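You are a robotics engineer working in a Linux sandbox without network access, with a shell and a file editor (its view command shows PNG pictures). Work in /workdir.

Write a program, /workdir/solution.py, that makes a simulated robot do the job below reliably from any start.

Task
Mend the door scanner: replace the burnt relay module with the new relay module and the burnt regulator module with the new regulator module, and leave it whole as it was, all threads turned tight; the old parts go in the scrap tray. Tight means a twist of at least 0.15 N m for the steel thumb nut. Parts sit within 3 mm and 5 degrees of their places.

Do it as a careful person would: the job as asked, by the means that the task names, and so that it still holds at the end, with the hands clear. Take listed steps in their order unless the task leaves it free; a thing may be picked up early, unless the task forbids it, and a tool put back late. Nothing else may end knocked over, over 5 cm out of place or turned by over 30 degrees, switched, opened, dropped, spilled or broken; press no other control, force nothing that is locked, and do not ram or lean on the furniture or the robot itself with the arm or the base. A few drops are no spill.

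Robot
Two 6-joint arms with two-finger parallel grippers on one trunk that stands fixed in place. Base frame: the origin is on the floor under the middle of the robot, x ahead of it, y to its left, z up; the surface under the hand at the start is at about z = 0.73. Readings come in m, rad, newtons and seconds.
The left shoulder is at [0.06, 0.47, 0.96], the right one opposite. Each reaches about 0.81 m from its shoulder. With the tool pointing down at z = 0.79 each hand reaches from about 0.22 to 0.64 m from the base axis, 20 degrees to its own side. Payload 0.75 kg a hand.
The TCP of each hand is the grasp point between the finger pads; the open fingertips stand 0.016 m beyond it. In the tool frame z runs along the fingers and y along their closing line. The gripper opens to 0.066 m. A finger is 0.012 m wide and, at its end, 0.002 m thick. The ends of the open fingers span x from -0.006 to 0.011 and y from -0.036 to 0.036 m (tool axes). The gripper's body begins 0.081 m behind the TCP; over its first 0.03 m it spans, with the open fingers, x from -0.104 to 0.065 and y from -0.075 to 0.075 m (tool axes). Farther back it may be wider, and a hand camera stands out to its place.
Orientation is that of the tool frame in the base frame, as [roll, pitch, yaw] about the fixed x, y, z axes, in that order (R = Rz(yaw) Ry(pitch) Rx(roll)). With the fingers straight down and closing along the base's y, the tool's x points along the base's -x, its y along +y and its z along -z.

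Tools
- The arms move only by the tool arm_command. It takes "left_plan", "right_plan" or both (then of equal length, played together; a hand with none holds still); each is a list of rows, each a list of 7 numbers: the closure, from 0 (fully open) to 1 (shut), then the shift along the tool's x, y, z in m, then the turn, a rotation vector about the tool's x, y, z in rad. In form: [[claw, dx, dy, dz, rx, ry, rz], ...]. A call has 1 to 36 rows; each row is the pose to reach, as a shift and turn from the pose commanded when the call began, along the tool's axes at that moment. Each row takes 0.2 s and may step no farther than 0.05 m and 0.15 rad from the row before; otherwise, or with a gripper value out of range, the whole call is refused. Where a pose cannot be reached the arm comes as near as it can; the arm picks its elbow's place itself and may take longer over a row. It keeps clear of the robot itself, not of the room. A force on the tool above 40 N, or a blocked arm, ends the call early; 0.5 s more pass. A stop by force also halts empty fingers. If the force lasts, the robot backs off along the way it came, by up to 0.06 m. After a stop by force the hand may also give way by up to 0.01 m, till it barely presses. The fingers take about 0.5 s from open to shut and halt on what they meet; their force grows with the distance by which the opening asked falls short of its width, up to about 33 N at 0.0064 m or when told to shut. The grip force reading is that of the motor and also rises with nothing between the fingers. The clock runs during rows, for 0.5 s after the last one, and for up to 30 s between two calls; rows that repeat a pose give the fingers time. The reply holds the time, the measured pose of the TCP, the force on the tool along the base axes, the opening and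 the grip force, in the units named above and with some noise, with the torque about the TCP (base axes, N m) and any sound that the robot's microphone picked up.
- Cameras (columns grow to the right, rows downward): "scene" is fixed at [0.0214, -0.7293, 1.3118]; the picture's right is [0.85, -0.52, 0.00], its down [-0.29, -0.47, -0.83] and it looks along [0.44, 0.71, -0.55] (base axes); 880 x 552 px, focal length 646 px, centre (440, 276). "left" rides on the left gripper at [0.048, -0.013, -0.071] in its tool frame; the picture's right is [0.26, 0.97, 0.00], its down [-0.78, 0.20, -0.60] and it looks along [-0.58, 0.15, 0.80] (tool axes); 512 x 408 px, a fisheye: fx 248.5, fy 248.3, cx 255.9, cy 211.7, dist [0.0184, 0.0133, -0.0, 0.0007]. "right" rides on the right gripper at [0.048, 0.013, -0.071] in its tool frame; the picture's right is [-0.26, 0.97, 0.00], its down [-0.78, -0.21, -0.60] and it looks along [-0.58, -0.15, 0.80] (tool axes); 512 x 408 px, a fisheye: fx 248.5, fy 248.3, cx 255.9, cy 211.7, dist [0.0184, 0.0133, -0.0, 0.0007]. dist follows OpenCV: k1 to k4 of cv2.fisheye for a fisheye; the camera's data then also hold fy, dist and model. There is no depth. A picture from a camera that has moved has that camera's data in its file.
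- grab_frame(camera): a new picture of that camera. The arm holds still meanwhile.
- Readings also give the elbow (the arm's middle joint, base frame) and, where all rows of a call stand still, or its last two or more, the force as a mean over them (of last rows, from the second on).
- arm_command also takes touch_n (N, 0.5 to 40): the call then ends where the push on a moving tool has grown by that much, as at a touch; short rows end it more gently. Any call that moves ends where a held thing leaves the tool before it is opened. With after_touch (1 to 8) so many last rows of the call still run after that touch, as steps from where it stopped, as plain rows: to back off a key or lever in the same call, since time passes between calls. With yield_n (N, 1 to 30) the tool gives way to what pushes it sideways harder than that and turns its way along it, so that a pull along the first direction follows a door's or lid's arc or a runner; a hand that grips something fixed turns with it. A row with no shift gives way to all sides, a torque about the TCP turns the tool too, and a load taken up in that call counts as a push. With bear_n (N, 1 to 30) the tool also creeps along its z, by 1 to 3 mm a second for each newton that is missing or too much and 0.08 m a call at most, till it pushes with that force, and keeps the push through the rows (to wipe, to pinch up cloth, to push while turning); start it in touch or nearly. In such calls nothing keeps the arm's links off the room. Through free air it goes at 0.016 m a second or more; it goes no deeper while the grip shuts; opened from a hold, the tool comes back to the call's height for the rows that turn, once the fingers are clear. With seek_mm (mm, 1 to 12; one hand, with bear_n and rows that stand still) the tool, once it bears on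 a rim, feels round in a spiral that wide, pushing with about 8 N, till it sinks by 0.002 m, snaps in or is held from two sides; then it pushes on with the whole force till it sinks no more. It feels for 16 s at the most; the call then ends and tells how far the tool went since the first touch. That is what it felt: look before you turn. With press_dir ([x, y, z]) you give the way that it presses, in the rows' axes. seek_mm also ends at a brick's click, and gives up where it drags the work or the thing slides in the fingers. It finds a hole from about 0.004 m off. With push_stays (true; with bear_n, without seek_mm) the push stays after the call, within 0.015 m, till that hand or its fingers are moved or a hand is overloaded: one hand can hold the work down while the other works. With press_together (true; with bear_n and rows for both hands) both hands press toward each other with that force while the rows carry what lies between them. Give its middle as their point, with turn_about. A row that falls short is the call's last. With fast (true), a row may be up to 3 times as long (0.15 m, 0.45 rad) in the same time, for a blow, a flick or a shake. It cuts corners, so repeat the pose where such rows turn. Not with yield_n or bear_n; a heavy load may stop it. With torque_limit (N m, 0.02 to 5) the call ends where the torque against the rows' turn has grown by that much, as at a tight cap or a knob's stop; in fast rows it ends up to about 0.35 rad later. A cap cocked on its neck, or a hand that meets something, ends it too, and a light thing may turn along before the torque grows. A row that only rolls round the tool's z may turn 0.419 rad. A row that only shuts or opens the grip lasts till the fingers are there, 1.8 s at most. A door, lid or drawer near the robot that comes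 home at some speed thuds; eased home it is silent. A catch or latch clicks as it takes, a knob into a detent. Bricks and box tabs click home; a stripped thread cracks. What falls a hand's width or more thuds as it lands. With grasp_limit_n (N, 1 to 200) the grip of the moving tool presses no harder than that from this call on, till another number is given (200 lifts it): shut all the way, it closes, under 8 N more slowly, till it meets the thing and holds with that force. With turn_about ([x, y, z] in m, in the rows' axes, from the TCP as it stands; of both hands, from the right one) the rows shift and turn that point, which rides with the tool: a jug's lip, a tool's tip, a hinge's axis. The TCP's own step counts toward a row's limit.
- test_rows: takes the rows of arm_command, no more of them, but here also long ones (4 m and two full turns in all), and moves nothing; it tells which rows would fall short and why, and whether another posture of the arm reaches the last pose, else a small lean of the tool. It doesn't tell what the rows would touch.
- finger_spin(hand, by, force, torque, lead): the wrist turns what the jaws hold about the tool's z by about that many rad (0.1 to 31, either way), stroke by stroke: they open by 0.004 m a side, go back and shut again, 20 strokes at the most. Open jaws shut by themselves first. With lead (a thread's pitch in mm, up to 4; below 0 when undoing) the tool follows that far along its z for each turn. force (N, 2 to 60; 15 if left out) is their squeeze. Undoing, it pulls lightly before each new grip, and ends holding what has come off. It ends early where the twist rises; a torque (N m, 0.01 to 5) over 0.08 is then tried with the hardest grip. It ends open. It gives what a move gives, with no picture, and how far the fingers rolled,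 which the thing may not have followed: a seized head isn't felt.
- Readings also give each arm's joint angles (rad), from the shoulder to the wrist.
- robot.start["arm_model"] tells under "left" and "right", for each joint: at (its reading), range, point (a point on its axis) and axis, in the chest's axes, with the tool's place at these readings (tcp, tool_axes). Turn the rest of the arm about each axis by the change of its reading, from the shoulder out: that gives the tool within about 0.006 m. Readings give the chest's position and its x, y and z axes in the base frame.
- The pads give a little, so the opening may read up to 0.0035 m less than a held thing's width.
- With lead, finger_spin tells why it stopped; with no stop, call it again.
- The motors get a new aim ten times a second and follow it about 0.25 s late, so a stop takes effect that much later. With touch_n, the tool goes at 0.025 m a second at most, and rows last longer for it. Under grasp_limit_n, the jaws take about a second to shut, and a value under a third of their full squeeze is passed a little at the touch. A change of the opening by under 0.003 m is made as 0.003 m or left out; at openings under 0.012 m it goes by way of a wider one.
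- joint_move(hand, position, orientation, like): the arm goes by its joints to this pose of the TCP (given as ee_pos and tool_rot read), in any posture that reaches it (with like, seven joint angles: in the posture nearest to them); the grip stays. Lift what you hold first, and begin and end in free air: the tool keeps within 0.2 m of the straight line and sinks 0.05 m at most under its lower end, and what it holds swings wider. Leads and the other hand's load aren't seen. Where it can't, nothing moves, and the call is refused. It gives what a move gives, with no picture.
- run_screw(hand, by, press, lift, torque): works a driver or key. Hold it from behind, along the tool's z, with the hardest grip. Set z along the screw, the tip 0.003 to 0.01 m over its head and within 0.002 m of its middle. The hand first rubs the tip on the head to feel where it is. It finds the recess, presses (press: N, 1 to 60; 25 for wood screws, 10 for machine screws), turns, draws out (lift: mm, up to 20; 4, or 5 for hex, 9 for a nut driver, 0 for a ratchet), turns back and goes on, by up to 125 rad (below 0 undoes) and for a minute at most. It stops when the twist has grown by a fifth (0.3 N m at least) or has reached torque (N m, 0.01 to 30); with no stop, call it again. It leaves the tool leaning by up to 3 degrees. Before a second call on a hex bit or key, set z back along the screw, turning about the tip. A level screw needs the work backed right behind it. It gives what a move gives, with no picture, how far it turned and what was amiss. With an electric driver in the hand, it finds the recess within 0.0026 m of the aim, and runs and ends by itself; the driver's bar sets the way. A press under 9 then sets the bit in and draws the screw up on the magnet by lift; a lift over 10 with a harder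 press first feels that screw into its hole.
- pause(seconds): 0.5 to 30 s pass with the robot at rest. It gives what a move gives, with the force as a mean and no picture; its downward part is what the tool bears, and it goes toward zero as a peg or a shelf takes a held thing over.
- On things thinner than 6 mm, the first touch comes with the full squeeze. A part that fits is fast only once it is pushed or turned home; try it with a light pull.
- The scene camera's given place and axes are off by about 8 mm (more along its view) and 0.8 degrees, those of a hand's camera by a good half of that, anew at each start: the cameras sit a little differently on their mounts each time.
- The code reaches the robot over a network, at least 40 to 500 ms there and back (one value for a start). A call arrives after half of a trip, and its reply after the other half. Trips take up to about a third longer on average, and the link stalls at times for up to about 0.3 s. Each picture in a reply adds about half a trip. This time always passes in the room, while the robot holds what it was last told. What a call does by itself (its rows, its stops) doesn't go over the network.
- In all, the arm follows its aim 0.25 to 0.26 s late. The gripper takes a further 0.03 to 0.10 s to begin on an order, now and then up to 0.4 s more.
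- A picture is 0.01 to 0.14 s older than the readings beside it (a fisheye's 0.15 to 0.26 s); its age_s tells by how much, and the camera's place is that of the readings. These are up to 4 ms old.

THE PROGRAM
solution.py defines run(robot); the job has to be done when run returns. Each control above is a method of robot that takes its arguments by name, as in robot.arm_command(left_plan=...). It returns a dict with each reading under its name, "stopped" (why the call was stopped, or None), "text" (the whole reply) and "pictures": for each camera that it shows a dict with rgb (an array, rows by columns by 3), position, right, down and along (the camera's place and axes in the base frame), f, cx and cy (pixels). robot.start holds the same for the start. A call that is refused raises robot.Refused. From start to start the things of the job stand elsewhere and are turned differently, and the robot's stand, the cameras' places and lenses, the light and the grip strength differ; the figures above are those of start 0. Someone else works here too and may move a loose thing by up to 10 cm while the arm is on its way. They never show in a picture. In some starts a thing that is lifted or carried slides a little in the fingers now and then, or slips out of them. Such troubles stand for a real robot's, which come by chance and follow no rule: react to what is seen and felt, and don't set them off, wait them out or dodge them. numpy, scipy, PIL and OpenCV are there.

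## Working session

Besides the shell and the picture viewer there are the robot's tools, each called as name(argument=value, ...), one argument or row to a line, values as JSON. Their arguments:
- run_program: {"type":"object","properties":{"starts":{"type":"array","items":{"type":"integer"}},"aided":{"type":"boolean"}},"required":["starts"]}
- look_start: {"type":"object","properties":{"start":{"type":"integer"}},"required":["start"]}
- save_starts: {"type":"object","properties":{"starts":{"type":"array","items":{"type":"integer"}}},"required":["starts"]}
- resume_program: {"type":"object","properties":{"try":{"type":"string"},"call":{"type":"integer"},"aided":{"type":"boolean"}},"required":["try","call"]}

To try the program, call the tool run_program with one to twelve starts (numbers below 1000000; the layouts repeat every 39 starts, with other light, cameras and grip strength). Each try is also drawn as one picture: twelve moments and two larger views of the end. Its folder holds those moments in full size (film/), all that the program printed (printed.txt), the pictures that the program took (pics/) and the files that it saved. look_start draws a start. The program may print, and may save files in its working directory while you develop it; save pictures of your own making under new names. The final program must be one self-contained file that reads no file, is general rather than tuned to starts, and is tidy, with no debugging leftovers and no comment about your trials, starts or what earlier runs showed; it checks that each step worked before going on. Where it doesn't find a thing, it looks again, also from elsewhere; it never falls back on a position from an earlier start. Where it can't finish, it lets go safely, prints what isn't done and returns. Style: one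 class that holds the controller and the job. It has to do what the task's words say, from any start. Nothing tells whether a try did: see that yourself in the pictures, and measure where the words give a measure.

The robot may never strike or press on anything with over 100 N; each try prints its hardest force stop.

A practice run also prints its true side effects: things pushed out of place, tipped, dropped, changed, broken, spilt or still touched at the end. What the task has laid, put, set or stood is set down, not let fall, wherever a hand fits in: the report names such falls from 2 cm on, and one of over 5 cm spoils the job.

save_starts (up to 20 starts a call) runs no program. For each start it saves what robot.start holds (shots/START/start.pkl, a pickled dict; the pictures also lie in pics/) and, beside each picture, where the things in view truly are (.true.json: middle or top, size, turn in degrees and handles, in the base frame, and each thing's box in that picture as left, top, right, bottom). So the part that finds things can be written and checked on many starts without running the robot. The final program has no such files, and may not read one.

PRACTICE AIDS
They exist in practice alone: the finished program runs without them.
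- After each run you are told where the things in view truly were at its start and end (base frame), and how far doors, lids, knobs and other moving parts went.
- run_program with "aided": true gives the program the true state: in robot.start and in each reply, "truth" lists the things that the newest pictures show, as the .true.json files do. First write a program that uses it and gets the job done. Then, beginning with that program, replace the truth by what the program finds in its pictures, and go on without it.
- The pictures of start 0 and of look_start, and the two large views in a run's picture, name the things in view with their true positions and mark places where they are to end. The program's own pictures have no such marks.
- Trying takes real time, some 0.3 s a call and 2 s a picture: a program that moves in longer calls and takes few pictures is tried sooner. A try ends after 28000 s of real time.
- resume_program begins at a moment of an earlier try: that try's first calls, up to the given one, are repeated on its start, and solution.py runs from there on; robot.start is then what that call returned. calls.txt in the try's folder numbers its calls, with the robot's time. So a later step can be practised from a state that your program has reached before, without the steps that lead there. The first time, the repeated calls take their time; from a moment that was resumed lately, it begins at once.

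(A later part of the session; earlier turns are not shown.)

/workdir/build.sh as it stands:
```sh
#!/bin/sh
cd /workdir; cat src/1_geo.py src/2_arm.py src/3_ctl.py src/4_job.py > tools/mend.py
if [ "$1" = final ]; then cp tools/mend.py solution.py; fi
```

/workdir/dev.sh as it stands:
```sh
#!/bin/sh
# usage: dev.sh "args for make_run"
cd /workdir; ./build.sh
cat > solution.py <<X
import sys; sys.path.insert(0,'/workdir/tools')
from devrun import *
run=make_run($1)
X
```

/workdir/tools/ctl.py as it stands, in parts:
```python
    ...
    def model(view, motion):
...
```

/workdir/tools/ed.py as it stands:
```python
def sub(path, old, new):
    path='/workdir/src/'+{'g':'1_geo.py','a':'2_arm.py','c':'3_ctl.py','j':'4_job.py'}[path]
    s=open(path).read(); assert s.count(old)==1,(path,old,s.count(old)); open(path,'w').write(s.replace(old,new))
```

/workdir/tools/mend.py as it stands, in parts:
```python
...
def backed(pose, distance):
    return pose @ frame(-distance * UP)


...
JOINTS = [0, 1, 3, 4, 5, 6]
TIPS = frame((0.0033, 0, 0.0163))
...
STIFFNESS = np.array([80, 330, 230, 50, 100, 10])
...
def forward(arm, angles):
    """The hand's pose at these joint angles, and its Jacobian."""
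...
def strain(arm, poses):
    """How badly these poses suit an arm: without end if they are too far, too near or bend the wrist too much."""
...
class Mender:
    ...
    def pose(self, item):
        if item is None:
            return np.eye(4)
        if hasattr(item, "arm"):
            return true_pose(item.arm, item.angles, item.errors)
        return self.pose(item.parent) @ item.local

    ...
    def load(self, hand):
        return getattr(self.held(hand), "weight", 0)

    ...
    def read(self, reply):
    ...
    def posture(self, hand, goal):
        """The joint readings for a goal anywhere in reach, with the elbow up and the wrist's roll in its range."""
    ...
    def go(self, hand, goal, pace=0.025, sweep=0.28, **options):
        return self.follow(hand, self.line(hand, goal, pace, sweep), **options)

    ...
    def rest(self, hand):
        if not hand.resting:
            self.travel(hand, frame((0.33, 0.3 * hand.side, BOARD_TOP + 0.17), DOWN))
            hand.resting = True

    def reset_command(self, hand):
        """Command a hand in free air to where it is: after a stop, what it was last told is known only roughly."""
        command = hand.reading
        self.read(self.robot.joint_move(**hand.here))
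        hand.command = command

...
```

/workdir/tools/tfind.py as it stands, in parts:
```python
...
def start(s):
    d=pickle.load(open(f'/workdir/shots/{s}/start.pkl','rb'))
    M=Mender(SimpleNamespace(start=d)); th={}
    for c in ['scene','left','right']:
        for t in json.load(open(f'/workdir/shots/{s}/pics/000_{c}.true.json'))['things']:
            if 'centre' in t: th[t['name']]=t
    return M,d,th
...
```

run_program(
  starts=[108,106,107,113],
  aided=true,
)

```text
start 108: the program ran to its end; ended at 1350 s after 918 calls; force stops 0; side effects: none; picture: runs/051_start108/film.png
truly, at the start (base frame, m): scanner cover middle [0.468, -0.065, 0.774], turned -90.0 degrees; new relay module middle [0.337, 0.125, 0.753], turned 65.0 degrees; new regulator module middle [0.432, 0.145, 0.753], turned -109.0 degrees; steel thumb nut middle [0.468, 0.001, 0.808], turned -90.0 degrees; steel thumb nut middle [0.468, -0.131, 0.808], turned -90.0 degrees; door scrap top [0.379, -0.365, 0.745], turned -90.0 degrees; scanner back plate middle [0.468, -0.065, 0.776], turned -90.0 degrees; grey project board middle [0.456, -0.065, 0.735], turned -90.0 degrees; scrap tray middle [0.379, -0.365, 0.755], turned -90.0 degrees; leaflet middle [0.731, -0.073, 0.863], turned -90.0 degrees
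truly, at the end (base frame, m): scanner cover middle [0.467, -0.064, 0.774], turned -90.0 degrees; steel thumb nut middle [0.467, 0.001, 0.808], turned -94.0 degrees; steel thumb nut middle [0.466, -0.131, 0.808], turned -132.0 degrees; burnt relay module middle [0.378, -0.331, 0.757], turned -90.0 degrees; burnt regulator module middle [0.379, -0.396, 0.757], turned -90.0 degrees; door scrap top [0.379, -0.365, 0.745], turned -90.0 degrees; scrap tray middle [0.379, -0.365, 0.755], turned -90.0 degrees; scanner back plate middle [0.467, -0.065, 0.776], turned -90.0 degrees; grey project board middle [0.456, -0.065, 0.735], turned -90.0 degrees
SUMMARY
#768 Trouble: the right nut isn't where it was
#918 The scanner is mended.
END calls 918 time 1350.0 cpu 142.708265368

start 106: the program ran to its end; ended at 1467 s after 866 calls; force stops 0; side effects: none; picture: runs/051_start106/film.png
truly, at the start (base frame, m): scanner cover middle [0.418, -0.065, 0.774], turned -90.0 degrees; new relay module middle [0.342, 0.042, 0.753], turned 171.0 degrees; new regulator module middle [0.36, 0.156, 0.753], turned 105.0 degrees; steel thumb nut middle [0.418, 0.001, 0.808], turned -90.0 degrees; steel thumb nut middle [0.418, -0.131, 0.808], turned -90.0 degrees; door scrap top [0.329, -0.365, 0.745], turned -90.0 degrees; scanner back plate middle [0.418, -0.065, 0.776], turned -90.0 degrees; grey project board middle [0.406, -0.065, 0.735], turned -90.0 degrees; scrap tray middle [0.329, -0.365, 0.755], turned -90.0 degrees; leaflet middle [0.685, -0.081, 0.863], turned -91.0 degrees
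truly, at the end (base frame, m): scanner cover middle [0.418, -0.063, 0.774], turned -91.0 degrees; steel thumb nut middle [0.419, 0.003, 0.808], turned -144.0 degrees; steel thumb nut middle [0.417, -0.129, 0.808], turned -27.0 degrees; burnt relay module middle [0.329, -0.331, 0.757], turned -90.0 degrees; burnt regulator module middle [0.33, -0.395, 0.757], turned -91.0 degrees; door scrap top [0.329, -0.365, 0.745], turned -90.0 degrees; scrap tray middle [0.329, -0.365, 0.755], turned -90.0 degrees; scanner back plate middle [0.418, -0.063, 0.776], turned -91.0 degrees; grey project board middle [0.406, -0.065, 0.735], turned -90.0 degrees; leaflet middle [0.685, -0.081, 0.863], turned -91.0 degrees; blue plug middle [0.424, 0.692, 0.736], turned 90.0 degrees
SUMMARY
#866 The scanner is mended.
END calls 866 time 1466.6 cpu 122.130722172

start 107: the program ran to its end; ended at 1586 s after 883 calls; force stops 0; side effects: none; picture: runs/051_start107/film.png
truly, at the start (base frame, m): scanner cover middle [0.468, 0.035, 0.774], turned -90.0 degrees; new relay module middle [0.494, 0.217, 0.753], turned 42.0 degrees; new regulator module middle [0.302, 0.348, 0.753], turned -114.0 degrees; steel thumb nut middle [0.468, 0.101, 0.808], turned -90.0 degrees; steel thumb nut middle [0.469, -0.031, 0.808], turned -90.0 degrees; door scrap top [0.379, -0.265, 0.745], turned -90.0 degrees; scrap tray middle [0.379, -0.265, 0.755], turned -90.0 degrees; scanner back plate middle [0.468, 0.035, 0.776], turned -90.0 degrees; grey project board middle [0.456, 0.035, 0.735], turned -90.0 degrees
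truly, at the end (base frame, m): scanner cover middle [0.466, 0.036, 0.774], turned -90.0 degrees; steel thumb nut middle [0.466, 0.102, 0.808], turned -101.0 degrees; steel thumb nut middle [0.466, -0.03, 0.808], turned -55.0 degrees; burnt relay module middle [0.378, -0.231, 0.757], turned -90.0 degrees; burnt regulator module middle [0.378, -0.297, 0.757], turned -90.0 degrees; door scrap top [0.379, -0.265, 0.745], turned -90.0 degrees; scrap tray middle [0.379, -0.265, 0.755], turned -90.0 degrees; scanner back plate middle [0.466, 0.036, 0.776], turned -90.0 degrees; grey project board middle [0.456, 0.035, 0.735], turned -90.0 degrees
SUMMARY
#883 The scanner is mended.
END calls 883 time 1585.6 cpu 138.538353611

start 113: the program ran to its end; ended at 1525 s after 974 calls; force stops 0; side effects: none; picture: runs/051_start113/film.png
truly, at the start (base frame, m): scanner cover middle [0.518, 0.085, 0.774], turned -90.0 degrees; new relay module middle [0.401, 0.283, 0.753], turned -73.0 degrees; new regulator module middle [0.379, 0.381, 0.753], turned 117.0 degrees; steel thumb nut middle [0.518, 0.151, 0.808], turned -90.0 degrees; steel thumb nut middle [0.518, 0.019, 0.808], turned -90.0 degrees; door scrap top [0.429, -0.215, 0.745], turned -90.0 degrees; scanner back plate middle [0.518, 0.085, 0.776], turned -90.0 degrees; grey project board middle [0.506, 0.085, 0.735], turned -90.0 degrees; scrap tray middle [0.429, -0.215, 0.755], turned -90.0 degrees
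truly, at the end (base frame, m): scanner cover middle [0.516, 0.085, 0.774], turned -90.0 degrees; steel thumb nut middle [0.516, 0.152, 0.808], turned -104.0 degrees; steel thumb nut middle [0.515, 0.02, 0.808], turned 153.0 degrees; burnt relay module middle [0.429, -0.18, 0.757], turned -90.0 degrees; burnt regulator module middle [0.431, -0.244, 0.757], turned -91.0 degrees; door scrap top [0.429, -0.215, 0.745], turned -90.0 degrees; scrap tray middle [0.429, -0.215, 0.755], turned -90.0 degrees; scanner back plate middle [0.516, 0.086, 0.776], turned -90.0 degrees; grey project board middle [0.506, 0.085, 0.735], turned -90.0 degrees
SUMMARY
#573 Trouble: the coil board isn't where it was
#974 The scanner is mended.
END calls 974 time 1525.0 cpu 138.337953994
```

```bash
cd /workdir && cat > solution.py <<'EOF'
def run(robot):
    print(robot.start['text'])
    print({k:v for k,v in robot.start.items() if k not in ('text','pictures','truth','arm_model')})
EOF
```

```text
(no output)
```

resume_program(
  try="050_start108",
  call=532,
)

```text
start 108: the program ran to its end; ended at 822 s after 0 calls; force stops 0; side effects: door plate was pushed out of place; picture: runs/052_start108/film.png
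truly, at the start (base frame, m): scanner cover middle [0.468, -0.065, 0.774], turned -90.0 degrees; new relay module middle [0.337, 0.125, 0.753], turned 65.0 degrees; new regulator module middle [0.432, 0.145, 0.753], turned -109.0 degrees; steel thumb nut middle [0.468, 0.001, 0.808], turned -90.0 degrees; steel thumb nut middle [0.468, -0.131, 0.808], turned -90.0 degrees; door scrap top [0.379, -0.365, 0.745], turned -90.0 degrees; scanner back plate middle [0.468, -0.065, 0.776], turned -90.0 degrees; grey project board middle [0.456, -0.065, 0.735], turned -90.0 degrees; scrap tray middle [0.379, -0.365, 0.755], turned -90.0 degrees; leaflet middle [0.731, -0.073, 0.863], turned -90.0 degrees
truly, at the end (base frame, m): module clamp middle [0.484, -0.322, 0.76], turned -91.0 degrees; coil board middle [0.51, 0.13, 0.748], turned -90.0 degrees; scanner cover middle [0.493, -0.112, 0.768], turned -90.0 degrees; new relay module middle [0.372, 0.021, 0.763], turned -90.0 degrees; new regulator module middle [0.356, 0.168, 0.752], turned -135.0 degrees; steel thumb nut middle [0.424, 0.221, 0.748], turned 168.0 degrees; steel thumb nut middle [0.372, -0.178, 0.748], turned 144.0 degrees; burnt relay module middle [0.38, -0.331, 0.757], turned -91.0 degrees; burnt regulator module middle [0.378, -0.396, 0.757], turned -90.0 degrees; door scrap top [0.378, -0.365, 0.745], turned -90.0 degrees; scanner back plate middle [0.372, -0.007, 0.776], turned -90.0 degrees; scrap tray middle [0.378, -0.365, 0.755], turned -90.0 degrees; grey project board middle [0.456, -0.065, 0.735], turned -90.0 degrees; leaflet middle [0.731, -0.073, 0.863], turned -90.0 degrees
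time_s: 822.0
left_ee_pos: [0.3753, 0.1495, 0.801]
left_tool_rot: [3.108, -0.812, 2.33]
left_wrist_force: [-7.3, 7.3, 1.1]
left_mean force: [-7.77, 8.18, 1.74]
left_wrist_torque: [-0.08, -0.08, 0.02]
left_width: 0.052
left_grip_force: 0.0
left_joint angles: [0.808, 1.223, 0.0, 0.576, -0.042, 2.155, -0.026]
left_elbow: [0.269, 0.2508, 1.006]
right_ee_pos: [0.3367, -0.3029, 0.9274]
right_tool_rot: [-3.128, 0.034, -3.114]
right_wrist_force: [-0.3, 0.6, 1.2]
right_mean force: [-0.4, -0.27, 0.16]
right_wrist_torque: [0.04, -0.02, 0.0]
right_width: 0.0319
right_grip_force: 0.1
right_joint angles: [0.562, -0.03, 0.0, 2.065, -0.033, 1.086, 0.55]
right_elbow: [0.103, -0.443, 1.2622]
left joints allow a turn about the tool's z of: [2.967, -2.967]
chest position: [-0.0002, -0.0, 0.9602]
chest axes: [[1.0, 0.0, 0.0], [0.0, 1.0, 0.0], [0.0, 0.0, 1.0]]
{'stopped': None, 'time_s': 822.0, 'left_ee_pos': [0.3753, 0.1495, 0.801], 'left_tool_rot': [3.108, -0.812, 2.33], 'left_wrist_force': [-7.3, 7.3, 1.1], 'left_mean force': [-7.77, 8.18, 1.74], 'left_wrist_torque': [-0.08, -0.08, 0.02], 'left_width': 0.052, 'left_grip_force': 0.0, 'left_joint angles': [0.808, 1.223, 0.0, 0.576, -0.042, 2.155, -0.026], 'left_elbow': [0.269, 0.2508, 1.006], 'right_ee_pos': [0.3367, -0.3029, 0.9274], 'right_tool_rot': [-3.128, 0.034, -3.114], 'right_wrist_force': [-0.3, 0.6, 1.2], 'right_mean force': [-0.4, -0.27, 0.16], 'right_wrist_torque': [0.04, -0.02, 0.0], 'right_width': 0.0319, 'right_grip_force': 0.1, 'right_joint angles': [0.562, -0.03, 0.0, 2.065, -0.033, 1.086, 0.55], 'right_elbow': [0.103, -0.443, 1.2622], "left joints allow a turn about the tool's z of": [2.967, -2.967], 'chest position': [-0.0002, -0.0, 0.9602], 'chest axes': [[1.0, 0.0, 0.0], [0.0, 1.0, 0.0], [0.0, 0.0, 1.0]]}
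```

resume_program(
  try="050_start108",
  call=560,
)

```text
start 108: the program ran to its end; ended at 847 s after 0 calls; force stops 0; side effects: door plate was pushed out of place; picture: runs/053_start108/film.png
truly, at the start (base frame, m): scanner cover middle [0.468, -0.065, 0.774], turned -90.0 degrees; new relay module middle [0.337, 0.125, 0.753], turned 65.0 degrees; new regulator module middle [0.432, 0.145, 0.753], turned -109.0 degrees; steel thumb nut middle [0.468, 0.001, 0.808], turned -90.0 degrees; steel thumb nut middle [0.468, -0.131, 0.808], turned -90.0 degrees; door scrap top [0.379, -0.365, 0.745], turned -90.0 degrees; scanner back plate middle [0.468, -0.065, 0.776], turned -90.0 degrees; grey project board middle [0.456, -0.065, 0.735], turned -90.0 degrees; scrap tray middle [0.379, -0.365, 0.755], turned -90.0 degrees; leaflet middle [0.731, -0.073, 0.863], turned -90.0 degrees
truly, at the end (base frame, m): module clamp middle [0.484, -0.322, 0.76], turned -91.0 degrees; coil board middle [0.51, 0.13, 0.748], turned -90.0 degrees; scanner cover middle [0.493, -0.112, 0.768], turned -90.0 degrees; new relay module middle [0.372, 0.021, 0.763], turned -90.0 degrees; new regulator module middle [0.356, 0.168, 0.752], turned -135.0 degrees; steel thumb nut middle [0.424, 0.221, 0.748], turned 168.0 degrees; steel thumb nut middle [0.372, -0.178, 0.748], turned 144.0 degrees; burnt relay module middle [0.38, -0.331, 0.757], turned -91.0 degrees; burnt regulator module middle [0.378, -0.396, 0.757], turned -90.0 degrees; door scrap top [0.378, -0.365, 0.745], turned -90.0 degrees; scanner back plate middle [0.372, -0.007, 0.776], turned -90.0 degrees; scrap tray middle [0.378, -0.365, 0.755], turned -90.0 degrees; grey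 project board middle [0.456, -0.065, 0.735], turned -90.0 degrees; leaflet middle [0.731, -0.073, 0.863], turned -90.0 degrees
time_s: 846.9
left_ee_pos: [0.376, 0.1515, 0.8002]
left_tool_rot: [3.091, -0.817, 2.346]
left_wrist_force: [1.4, -1.7, 0.3]
left_mean force: [1.21, -1.16, 0.94]
left_wrist_torque: [0.02, 0.02, 0.02]
left_width: 0.052
left_grip_force: 0.0
left_joint angles: [0.808, 1.225, 0.0, 0.578, -0.051, 2.155, -0.021]
left_elbow: [0.269, 0.2508, 1.006]
right_ee_pos: [0.3344, -0.3042, 0.9231]
right_tool_rot: [-3.121, 0.021, -3.114]
right_wrist_force: [-0.1, 0.7, 2.3]
right_mean force: [-0.18, -0.14, 1.32]
right_wrist_torque: [0.04, -0.01, 0.0]
right_width: 0.0319
right_grip_force: 0.1
right_joint angles: [0.562, -0.021, 0.0, 2.072, -0.033, 1.086, 0.55]
right_elbow: [0.105, -0.442, 1.2612]
left joints allow a turn about the tool's z of: [2.967, -2.967]
chest position: [-0.0002, -0.0, 0.9602]
chest axes: [[1.0, 0.0, 0.0], [0.0, 1.0, 0.0], [0.0, 0.0, 1.0]]
{'stopped': None, 'time_s': 846.9, 'left_ee_pos': [0.376, 0.1515, 0.8002], 'left_tool_rot': [3.091, -0.817, 2.346], 'left_wrist_force': [1.4, -1.7, 0.3], 'left_mean force': [1.21, -1.16, 0.94], 'left_wrist_torque': [0.02, 0.02, 0.02], 'left_width': 0.052, 'left_grip_force': 0.0, 'left_joint angles': [0.808, 1.225, 0.0, 0.578, -0.051, 2.155, -0.021], 'left_elbow': [0.269, 0.2508, 1.006], 'right_ee_pos': [0.3344, -0.3042, 0.9231], 'right_tool_rot': [-3.121, 0.021, -3.114], 'right_wrist_force': [-0.1, 0.7, 2.3], 'right_mean force': [-0.18, -0.14, 1.32], 'right_wrist_torque': [0.04, -0.01, 0.0], 'right_width': 0.0319, 'right_grip_force': 0.1, 'right_joint angles': [0.562, -0.021, 0.0, 2.072, -0.033, 1.086, 0.55], 'right_elbow': [0.105, -0.442, 1.2612], "left joints allow a turn about the tool's z of": [2.967, -2.967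], 'chest position': [-0.0002, -0.0, 0.9602], 'chest axes': [[1.0, 0.0, 0.0], [0.0, 1.0, 0.0], [0.0, 0.0, 1.0]]}
```

resume_program(
  try="050_start108",
  call=562,
)

```text
start 108: the program ran to its end; ended at 849 s after 0 calls; force stops 0; side effects: door plate was pushed out of place; picture: runs/054_start108/film.png
truly, at the start (base frame, m): scanner cover middle [0.468, -0.065, 0.774], turned -90.0 degrees; new relay module middle [0.337, 0.125, 0.753], turned 65.0 degrees; new regulator module middle [0.432, 0.145, 0.753], turned -109.0 degrees; steel thumb nut middle [0.468, 0.001, 0.808], turned -90.0 degrees; steel thumb nut middle [0.468, -0.131, 0.808], turned -90.0 degrees; door scrap top [0.379, -0.365, 0.745], turned -90.0 degrees; scanner back plate middle [0.468, -0.065, 0.776], turned -90.0 degrees; grey project board middle [0.456, -0.065, 0.735], turned -90.0 degrees; scrap tray middle [0.379, -0.365, 0.755], turned -90.0 degrees; leaflet middle [0.731, -0.073, 0.863], turned -90.0 degrees
truly, at the end (base frame, m): module clamp middle [0.484, -0.322, 0.76], turned -91.0 degrees; coil board middle [0.51, 0.13, 0.748], turned -90.0 degrees; scanner cover middle [0.493, -0.112, 0.768], turned -90.0 degrees; new relay module middle [0.372, 0.021, 0.763], turned -90.0 degrees; new regulator module middle [0.356, 0.168, 0.752], turned -135.0 degrees; steel thumb nut middle [0.424, 0.221, 0.748], turned 168.0 degrees; steel thumb nut middle [0.372, -0.178, 0.748], turned 144.0 degrees; burnt relay module middle [0.38, -0.331, 0.757], turned -91.0 degrees; burnt regulator module middle [0.378, -0.396, 0.757], turned -90.0 degrees; door scrap top [0.378, -0.365, 0.745], turned -90.0 degrees; scanner back plate middle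 [0.372, -0.007, 0.776], turned -90.0 degrees; scrap tray middle [0.378, -0.365, 0.755], turned -90.0 degrees; grey project board middle [0.456, -0.065, 0.735], turned -90.0 degrees; leaflet middle [0.731, -0.073, 0.863], turned -90.0 degrees
time_s: 848.9
left_ee_pos: [0.3744, 0.1528, 0.8039]
left_tool_rot: [3.091, -0.834, 2.346]
left_wrist_force: [-4.8, 4.9, -0.5]
left_mean force: [-5.25, 5.75, 0.13]
left_wrist_torque: [-0.03, -0.14, -0.01]
left_width: 0.052
left_grip_force: 0.0
left_joint angles: [0.808, 1.227, 0.0, 0.572, -0.051, 2.178, -0.021]
left_elbow: [0.269, 0.2508, 1.005]
right_ee_pos: [0.3342, -0.3043, 0.9228]
right_tool_rot: [-3.119, 0.021, -3.114]
right_wrist_force: [-0.3, 0.6, 2.2]
right_mean force: [-0.3, -0.22, 1.17]
right_wrist_torque: [0.04, -0.02, 0.0]
right_width: 0.0319
right_grip_force: 0.1
right_joint angles: [0.562, -0.021, 0.0, 2.073, -0.033, 1.084, 0.55]
right_elbow: [0.105, -0.442, 1.2612]
left joints allow a turn about the tool's z of: [2.967, -2.967]
chest position: [-0.0002, -0.0, 0.9602]
chest axes: [[1.0, 0.0, 0.0], [0.0, 1.0, 0.0], [0.0, 0.0, 1.0]]
{'stopped': None, 'time_s': 848.9, 'left_ee_pos': [0.3744, 0.1528, 0.8039], 'left_tool_rot': [3.091, -0.834, 2.346], 'left_wrist_force': [-4.8, 4.9, -0.5], 'left_mean force': [-5.25, 5.75, 0.13], 'left_wrist_torque': [-0.03, -0.14, -0.01], 'left_width': 0.052, 'left_grip_force': 0.0, 'left_joint angles': [0.808, 1.227, 0.0, 0.572, -0.051, 2.178, -0.021], 'left_elbow': [0.269, 0.2508, 1.005], 'right_ee_pos': [0.3342, -0.3043, 0.9228], 'right_tool_rot': [-3.119, 0.021, -3.114], 'right_wrist_force': [-0.3, 0.6, 2.2], 'right_mean force': [-0.3, -0.22, 1.17], 'right_wrist_torque': [0.04, -0.02, 0.0], 'right_width': 0.0319, 'right_grip_force': 0.1, 'right_joint angles': [0.562, -0.021, 0.0, 2.073, -0.033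, 1.084, 0.55], 'right_elbow': [0.105, -0.442, 1.2612], "left joints allow a turn about the tool's z of": [2.967, -2.967], 'chest position': [-0.0002, -0.0, 0.9602], 'chest axes': [[1.0, 0.0, 0.0], [0.0, 1.0, 0.0], [0.0, 0.0, 1.0]]}
```

```bash
cd /workdir && ls runs/050_start108/pics | grep png | tail -34 | tr '\n' ' '; sed -n 485,512p runs/050_start108/calls.txt; ./py - <<'EOF'
import pickle
s=pickle.load(open('/workdir/shots/0/start.pkl','rb'))
print(s['arm_model']['left']['range'], s['arm_model']['right']['range'])
import cv2, glob, numpy as np
fs=sorted(glob.glob('/workdir/runs/050_start108/pics/*.png'))[-30:-10]
ims=[]
for f in fs:
    im=cv2.imread(f); im=cv2.resize(im,(384,306)); cv2.putText(im,f.split('/')[-1],(5,20),0,0.6,(0,255,255),2); ims.append(im)
cv2.imwrite('/workdir/view/m1.png',np.vstack([np.hstack(ims[i:i+5]) for i in range(0,20,5)]))
EOF
```

```text
447_right.png 458_left.png 460_right.png 465_left.png 468_left.png 470_left.png 478_left.png 480_left.png 491_left.png 503_left.png 504_right.png 506_right.png 510_left.png 520_right.png 522_right.png 530_right.png 534_right.png 544_left.png 547_right.png 552_left.png 555_left.png 557_left.png 564_left.png 565_right.png 567_left.png 569_left.png 571_left.png 578_left.png 586_left.png 587_right.png 592_left.png 600_left.png 601_right.png 606_left.png 485 739.6 s arm_command
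486 742.0 s arm_command
487 744.2 s arm_command
488 744.2 s grab_frame
489 746.5 s arm_command
490 747.5 s arm_command
491 748.9 s arm_command
492 749.8 s arm_command
493 751.0 s arm_command
494 752.8 s arm_command
495 754.2 s arm_command
496 756.4 s arm_command
497 758.4 s arm_command
498 758.4 s grab_frame
499 761.1 s arm_command
500 761.1 s grab_frame
501 761.7 s test_rows
502 761.7 s test_rows
503 764.0 s arm_command
504 766.0 s arm_command
505 766.0 s grab_frame
506 767.9 s arm_command
507 769.3 s arm_command
508 769.3 s grab_frame
509 771.0 s arm_command
510 771.1 s grab_frame
511 772.3 s arm_command
512 773.9 s arm_command
[[-3.05433, 3.05433], [-1.81514, 1.22173], [0.0, 0.0], [0.03491, 3.10669], [-3.05433, 3.05433], [-1.8326, 2.19911], [-3.05433, 3.05433]] [[-3.05433, 3.05433], [-1.81514, 1.22173], [0.0, 0.0], [0.03491, 3.10669], [-3.05433, 3.05433], [-1.8326, 2.19911], [-3.05433, 3.05433]]
```

View /workdir/view/m1.png

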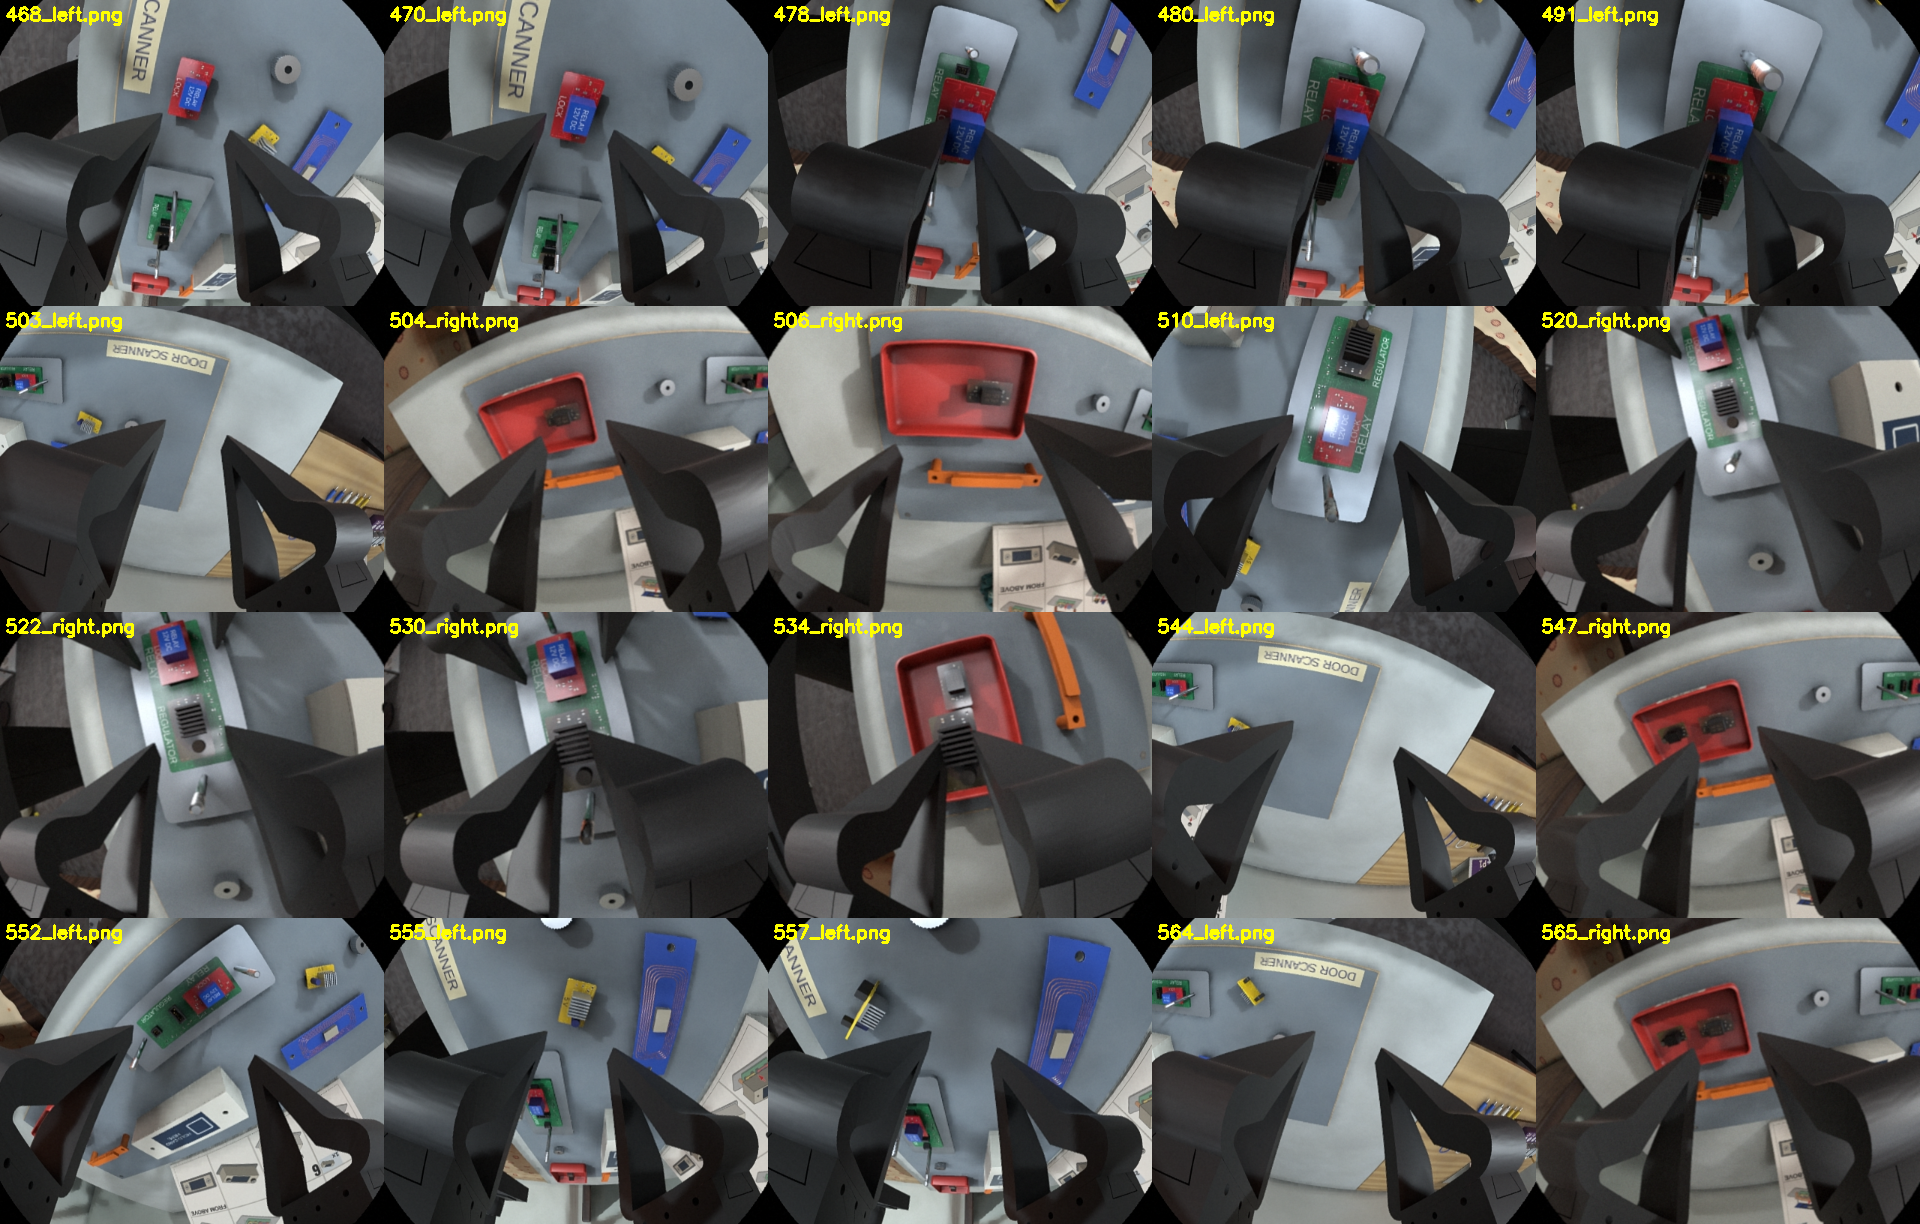

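```bash
cd /workdir && ./py - <<'EOF'
import pickle,glob,numpy as np
np.set_printoptions(precision=2,suppress=True,linewidth=200)
for f in sorted(glob.glob('/workdir/runs/04[0-9]_*/log.pkl')+glob.glob('/workdir/runs/051_*/log.pkl')):
    L=pickle.load(open(f,'rb'))
    J=np.array([r[h+'_joint angles'] for _,_,r in L.values() for h in('left','right') if h+'_joint angles' in r])[:,[0,1,3,4,5,6]]
    print(f.split('/')[-2],J.min(0),J.max(0))
EOF
```

```text
040_start42 [ 0.53 -0.05  0.73 -1.65  0.67 -1.27] [1.09 0.99 2.08 0.04 1.58 2.69]
041_start42 [ 0.53 -0.04  0.72 -1.69  0.85 -2.07] [1.   0.98 2.08 0.04 1.56 2.12]
043_start42 [ 0.53 -0.04  0.82 -1.68  0.89 -1.52] [1.01 0.94 2.08 0.04 1.52 1.27]
044_start55 [ 0.18 -0.07  0.71 -1.15  0.32 -2.86] [1.22 1.03 2.22 1.43 1.65 2.82]
044_start56 [ 0.14 -0.07  0.76 -0.73  0.49 -2.8 ] [1.14 0.99 2.43 0.92 1.74 2.81]
044_start57 [ 0.18 -0.08  0.74 -0.84  0.41 -2.8 ] [1.2  1.02 2.21 0.89 1.57 2.81]
044_start58 [ 0.18 -0.14  0.75 -1.69  0.45 -2.8 ] [1.05 1.   2.19 0.91 2.   2.81]
046_start59 [-0.32 -0.08  0.74 -0.23  0.53 -2.8 ] [1.15 1.   2.42 0.86 1.76 2.81]
046_start60 [ 0.02 -0.06  0.78 -0.01  0.49 -2.8 ] [1.15 0.99 2.42 1.12 1.72 2.81]
046_start61 [ 0.21 -0.08  0.72 -0.08  0.47 -2.8 ] [1.02 0.98 2.22 0.9  1.63 2.81]
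046_start62 [-0.14 -0.09  0.76 -0.85  0.42 -2.8 ] [0.99 1.07 2.22 1.07 1.67 2.81]
046_start63 [ 0.03 -0.07  0.77 -0.29  0.49 -2.8 ] [1.18 1.01 2.45 1.04 1.66 2.81]
046_start64 [ 0.03 -0.07  0.77 -0.03  0.38 -2.8 ] [1.02 0.96 2.41 1.46 1.75 2.81]
046_start65 [ 0.24 -0.07  0.73 -0.1   0.46 -2.8 ] [1.06 1.03 2.28 0.91 1.66 2.81]
046_start66 [ 0.15 -0.07  0.78 -0.12  0.45 -2.8 ] [1.01 0.99 2.24 1.02 1.52 2.81]
046_start67 [-0.15 -0.05  0.72 -0.1   0.5  -2.8 ] [1.16 1.03 2.41 1.   1.68 2.81]
046_start68 [ 0.19 -0.04  0.64 -0.34  0.51 -2.8 ] [1.1  1.06 2.38 0.84 1.63 2.81]
046_start69 [-0.13 -0.06  0.7  -0.07  0.51 -2.8 ] [1.01 1.02 2.23 0.85 1.66 2.81]
046_start70 [-0.35 -0.12  0.74 -0.01  0.5  -2.8 ] [1.12 1.   2.4  0.89 1.66 2.81]
047_start60 [ 0.45 -0.06  0.81 -1.19  0.71 -1.76] [1.07 0.95 2.22 0.54 1.55 2.81]
048_start71 [ 0.2  -0.06  0.75 -0.07  0.44 -2.8 ] [1.04 1.01 2.21 0.87 1.72 2.81]
048_start72 [ 0.04 -0.07  0.79 -0.04  0.48 -2.8 ] [1.18 0.99 2.43 1.04 1.67 2.81]
048_start73 [ 0.2  -0.07  0.78 -0.04  0.43 -2.8 ] [1.   0.98 2.19 0.9  1.54 2.81]
048_start74 [ 0.24 -0.11  0.69 -0.1   0.45 -2.8 ] [1.08 1.04 2.18 0.9  1.77 2.81]
048_start75 [-0.11 -0.05  0.55 -0.2   0.56 -2.8 ] [1.18 1.06 2.4  0.93 1.7  2.81]
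048_start76 [ 0.05 -0.06  0.76 -0.08  0.48 -2.8 ] [1.18 1.01 2.43 1.04 1.55 2.81]
048_start77 [ 0.03 -0.08  0.77 -0.02  0.41 -2.8 ] [1.15 1.   2.4  1.08 1.71 2.81]
048_start78 [-0.15 -0.06  0.76 -0.08  0.51 -2.8 ] [1.16 1.   2.4  0.98 1.72 2.81]
048_start79 [ 0.18 -0.13  0.67 -0.08  0.57 -2.8 ] [1.07 1.06 2.34 0.72 1.63 2.81]
048_start80 [-0.33 -0.08  0.76 -0.06  0.5  -2.8 ] [1.16 1.02 2.42 0.89 1.85 2.81]
048_start81 [ 0.01 -0.06  0.79 -0.01  0.4  -2.8 ] [1.14 0.98 2.48 1.1  1.64 2.81]
048_start82 [ 0.16 -0.06  0.62 -0.08  0.38 -2.81] [1.   1.04 2.32 0.81 1.64 2.81]
049_start79 [-0.1  -0.06  0.72 -0.09  0.52 -2.8 ] [1.03 1.03 2.26 0.83 1.61 2.81]
049_start83 [ 0.18 -0.06  0.75 -0.09  0.5  -2.8 ] [1.19 1.02 2.39 1.16 1.7  2.81]
049_start84 [ 0.2  -0.06  0.75 -0.07  0.41 -2.8 ] [1.01 1.04 2.27 0.88 1.72 2.81]
049_start85 [-0.31 -0.08  0.76 -0.01  0.48 -2.8 ] [0.99 0.98 2.22 0.85 1.6  2.81]
049_start86 [ 0.19 -0.08  0.73 -0.1   0.42 -2.8 ] [1.01 1.04 2.2  0.89 1.54 2.81]
049_start87 [ 0.15 -0.06  0.72 -0.01  0.54 -2.8 ] [0.98 1.   2.29 0.99 1.63 2.81]
049_start88 [ 0.17 -0.07  0.75 -0.05  0.46 -2.8 ] [0.98 1.01 2.2  0.93 1.57 2.81]
049_start89 [ 0.02 -0.09  0.7  -0.01  0.46 -2.8 ] [1.15 1.   2.37 1.05 1.59 2.81]
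049_start90 [-0.15 -0.08  0.72 -0.03  0.42 -2.8 ] [1.12 0.99 2.4  0.96 1.56 2.81]
049_start91 [ 0.18 -0.07  0.74 -0.2   0.48 -2.8 ] [1.05 1.   2.2  0.92 1.67 2.81]
049_start92 [ 0.18 -0.07  0.72 -0.11  0.48 -2.8 ] [1.01 0.99 2.36 0.98 1.59 2.81]
049_start93 [ 0.22 -0.07  0.74 -0.21  0.45 -2.8 ] [1.18 1.01 2.39 1.07 1.71 2.81]
051_start106 [-0.15 -0.08  0.72 -0.1   0.5  -2.8 ] [1.16 1.04 2.41 0.98 1.56 2.81]
051_start107 [ 0.2  -0.04  0.68 -0.06  0.52 -2.8 ] [1.04 1.   2.38 0.82 1.68 2.81]
051_start108 [-0.14 -0.06  0.73 -0.07  0.51 -2.8 ] [1.01 0.99 2.23 0.87 1.58 2.81]
051_start113 [ 0.24 -0.08  0.71 -0.26  0.48 -2.8 ] [1.07 1.07 2.15 0.88 1.78 2.81]
```

```bash
cd /workdir && cat > /tmp/e2.py <<'EOF'
from ed import sub
sub('c','''        arm = SimpleNamespace(rest=signs * np.array(model["at"])[JOINTS], points=points, axes=axes, signs=signs,
                              tips=chest @ tool @ TIPS)
''','''        arm = SimpleNamespace(rest=signs * np.array(model["at"])[JOINTS], points=points, axes=axes, signs=signs,
                              tips=chest @ tool @ TIPS, limits=np.array(model["range"])[JOINTS].T)
''')
sub('c','''        """Whether a hand gets to a pose along its fingers, clear of the robot and with the wrist's roll in range."""
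        near, there = (self.posture(hand, each) for each in (backed(pose, 0.06), backed(pose, -0.005)))
        if strain(hand.arm, pose) == np.inf or abs(there[5]) > 2.9:
            return False
''','''        """Whether a hand gets to a pose along its fingers, clear of the robot and of the ends of its joints' ranges."""
        near, there = (self.posture(hand, each) for each in (backed(pose, 0.06), backed(pose, -0.005)))
        low, high = hand.arm.limits
        if strain(hand.arm, pose) == np.inf or np.any(np.minimum([near, there] - low, high - [near, there]) < RESERVE):
            return False
''')
sub('c','''            aim = angles + hand.lag[:, 0] + hand.lag[:, 1] * ways + lift * forward(hand.arm, angles)[1][2] / STIFFNESS
''','''            aim = angles + hand.lag[:, 0] + hand.lag[:, 1] * ways + lift * forward(hand.arm, angles)[1][2] / STIFFNESS
            aim = np.clip(aim, *hand.arm.limits)
''')
sub('a','''# By joint: N m for each rad of lag, the lag that friction causes, and how much that lag varies
''','''# By joint: N m for each rad of lag, the lag that friction causes, how much that varies, and the range kept in hand
''')
sub('a','''JERK = np.array([0.001, 0.002, 0.004, 0.002, 0.003, 0.003])
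''','''JERK = np.array([0.001, 0.002, 0.004, 0.002, 0.003, 0.003])
RESERVE = np.array([0.05, 0.05, 0.05, 0.05, 0.05, 0.15])
''')
sub('j','''            self.go(hand, backed(self.pose(hand), 0.02), pace=0.01)
''','''            with suppress(RuntimeError):
                self.go(hand, backed(self.pose(hand), 0.02), pace=0.01)
''')
sub('g','''from functools import cache
''','''from contextlib import suppress
from functools import cache
''')
EOF
./py /tmp/e2.py && grep -n "=====" runs/051_start108/trace.txt | head -30
cat >> tools/devrun.py <<'EOF'
class Adopt(Dev):
    """takes over a state saved in another try of the same start"""
    def mend(s):
        start=pickle.load(open('/workdir/shots/0/start.pkl','rb'))
        for h in s.hands: h.arm.limits=np.array(start['arm_model'][h.name]['range'])[JOINTS].T
        s.read(s.robot.start)
        for h in s.hands: h.command=h.reading; h.resting=False; h.opening=h.width; s.reset_command(h)
        for h in s.hands: s.rest(h)
        super().mend()
EOF
```

```text
1:#0 ===== STEP 0 survey [] t=0
28:#31 ===== STEP 1 bring_scanner [] t=51
89:#92 ===== STEP 2 calibrate ['left'] t=162
97:#104 ===== STEP 3 calibrate ['right'] t=181
105:#115 ===== STEP 4 take_off_nut ['left nut'] t=198
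146:#201 ===== STEP 5 take_off_nut ['right nut'] t=348
187:#279 ===== STEP 6 take_off ['cover'] t=489
203:#304 ===== STEP 7 take_off ['coil board'] t=518
219:#331 ===== STEP 8 take_off ['clamp'] t=549
235:#354 ===== STEP 9 scrap ['burnt relay', 0.033] t=578
256:#402 ===== STEP 10 plug_in ['new relay'] t=640
278:#436 ===== STEP 11 scrap ['burnt regulator', -0.033] t=679
299:#482 ===== STEP 12 plug_in ['new regulator'] t=739
321:#519 ===== STEP 13 put_on ['clamp'] t=780
346:#560 ===== STEP 14 put_on ['coil board'] t=830
369:#597 ===== STEP 15 put_on ['cover'] t=872
392:#640 ===== STEP 16 screw_on ['left nut'] t=920
442:#757 ===== STEP 17 screw_on ['right nut'] t=1096
522:#889 ===== STEP 18 return_scanner [] t=1313
537:#912 ===== STEP 19 f [] t=1342
```

```bash
cd /workdir && ./dev.sh "resume='051_start108', step=12, stop=13, cls=Adopt"
```

```text
(no output)
```

resume_program(
  try="050_start108",
  call=516,
  aided=true,
)

```text
start 108: the program ran to its end; ended at 952 s after 106 calls; force stops 0; side effects: door plate was pushed out of place; picture: runs/055_start108/film.png
truly, at the start (base frame, m): scanner cover middle [0.468, -0.065, 0.774], turned -90.0 degrees; new relay module middle [0.337, 0.125, 0.753], turned 65.0 degrees; new regulator module middle [0.432, 0.145, 0.753], turned -109.0 degrees; steel thumb nut middle [0.468, 0.001, 0.808], turned -90.0 degrees; steel thumb nut middle [0.468, -0.131, 0.808], turned -90.0 degrees; door scrap top [0.379, -0.365, 0.745], turned -90.0 degrees; scanner back plate middle [0.468, -0.065, 0.776], turned -90.0 degrees; grey project board middle [0.456, -0.065, 0.735], turned -90.0 degrees; scrap tray middle [0.379, -0.365, 0.755], turned -90.0 degrees; leaflet middle [0.731, -0.073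, 0.863], turned -90.0 degrees
truly, at the end (base frame, m): module clamp middle [0.484, -0.322, 0.76], turned -91.0 degrees; coil board middle [0.51, 0.13, 0.748], turned -90.0 degrees; scanner cover middle [0.493, -0.112, 0.768], turned -90.0 degrees; new relay module middle [0.371, 0.021, 0.763], turned -90.0 degrees; new regulator module middle [0.371, -0.036, 0.763], turned -90.0 degrees; steel thumb nut middle [0.424, 0.221, 0.748], turned 168.0 degrees; steel thumb nut middle [0.372, -0.178, 0.748], turned 144.0 degrees; burnt relay module middle [0.38, -0.331, 0.757], turned -91.0 degrees; burnt regulator module middle [0.378, -0.396, 0.757], turned -90.0 degrees; door scrap top [0.378, -0.365, 0.745], turned -90.0 degrees; scrap tray middle [0.378, -0.365, 0.755], turned -90.0 degrees; grey project board middle [0.456, -0.065, 0.735], turned -90.0 degrees; scanner back plate middle [0.371, -0.007, 0.776], turned -90.0 degrees
SUMMARY
#496 Trouble: the new regulator isn't where it was
#588 The scanner is mended.
END calls 588 time 951.6 cpu 55.609107820999995
```

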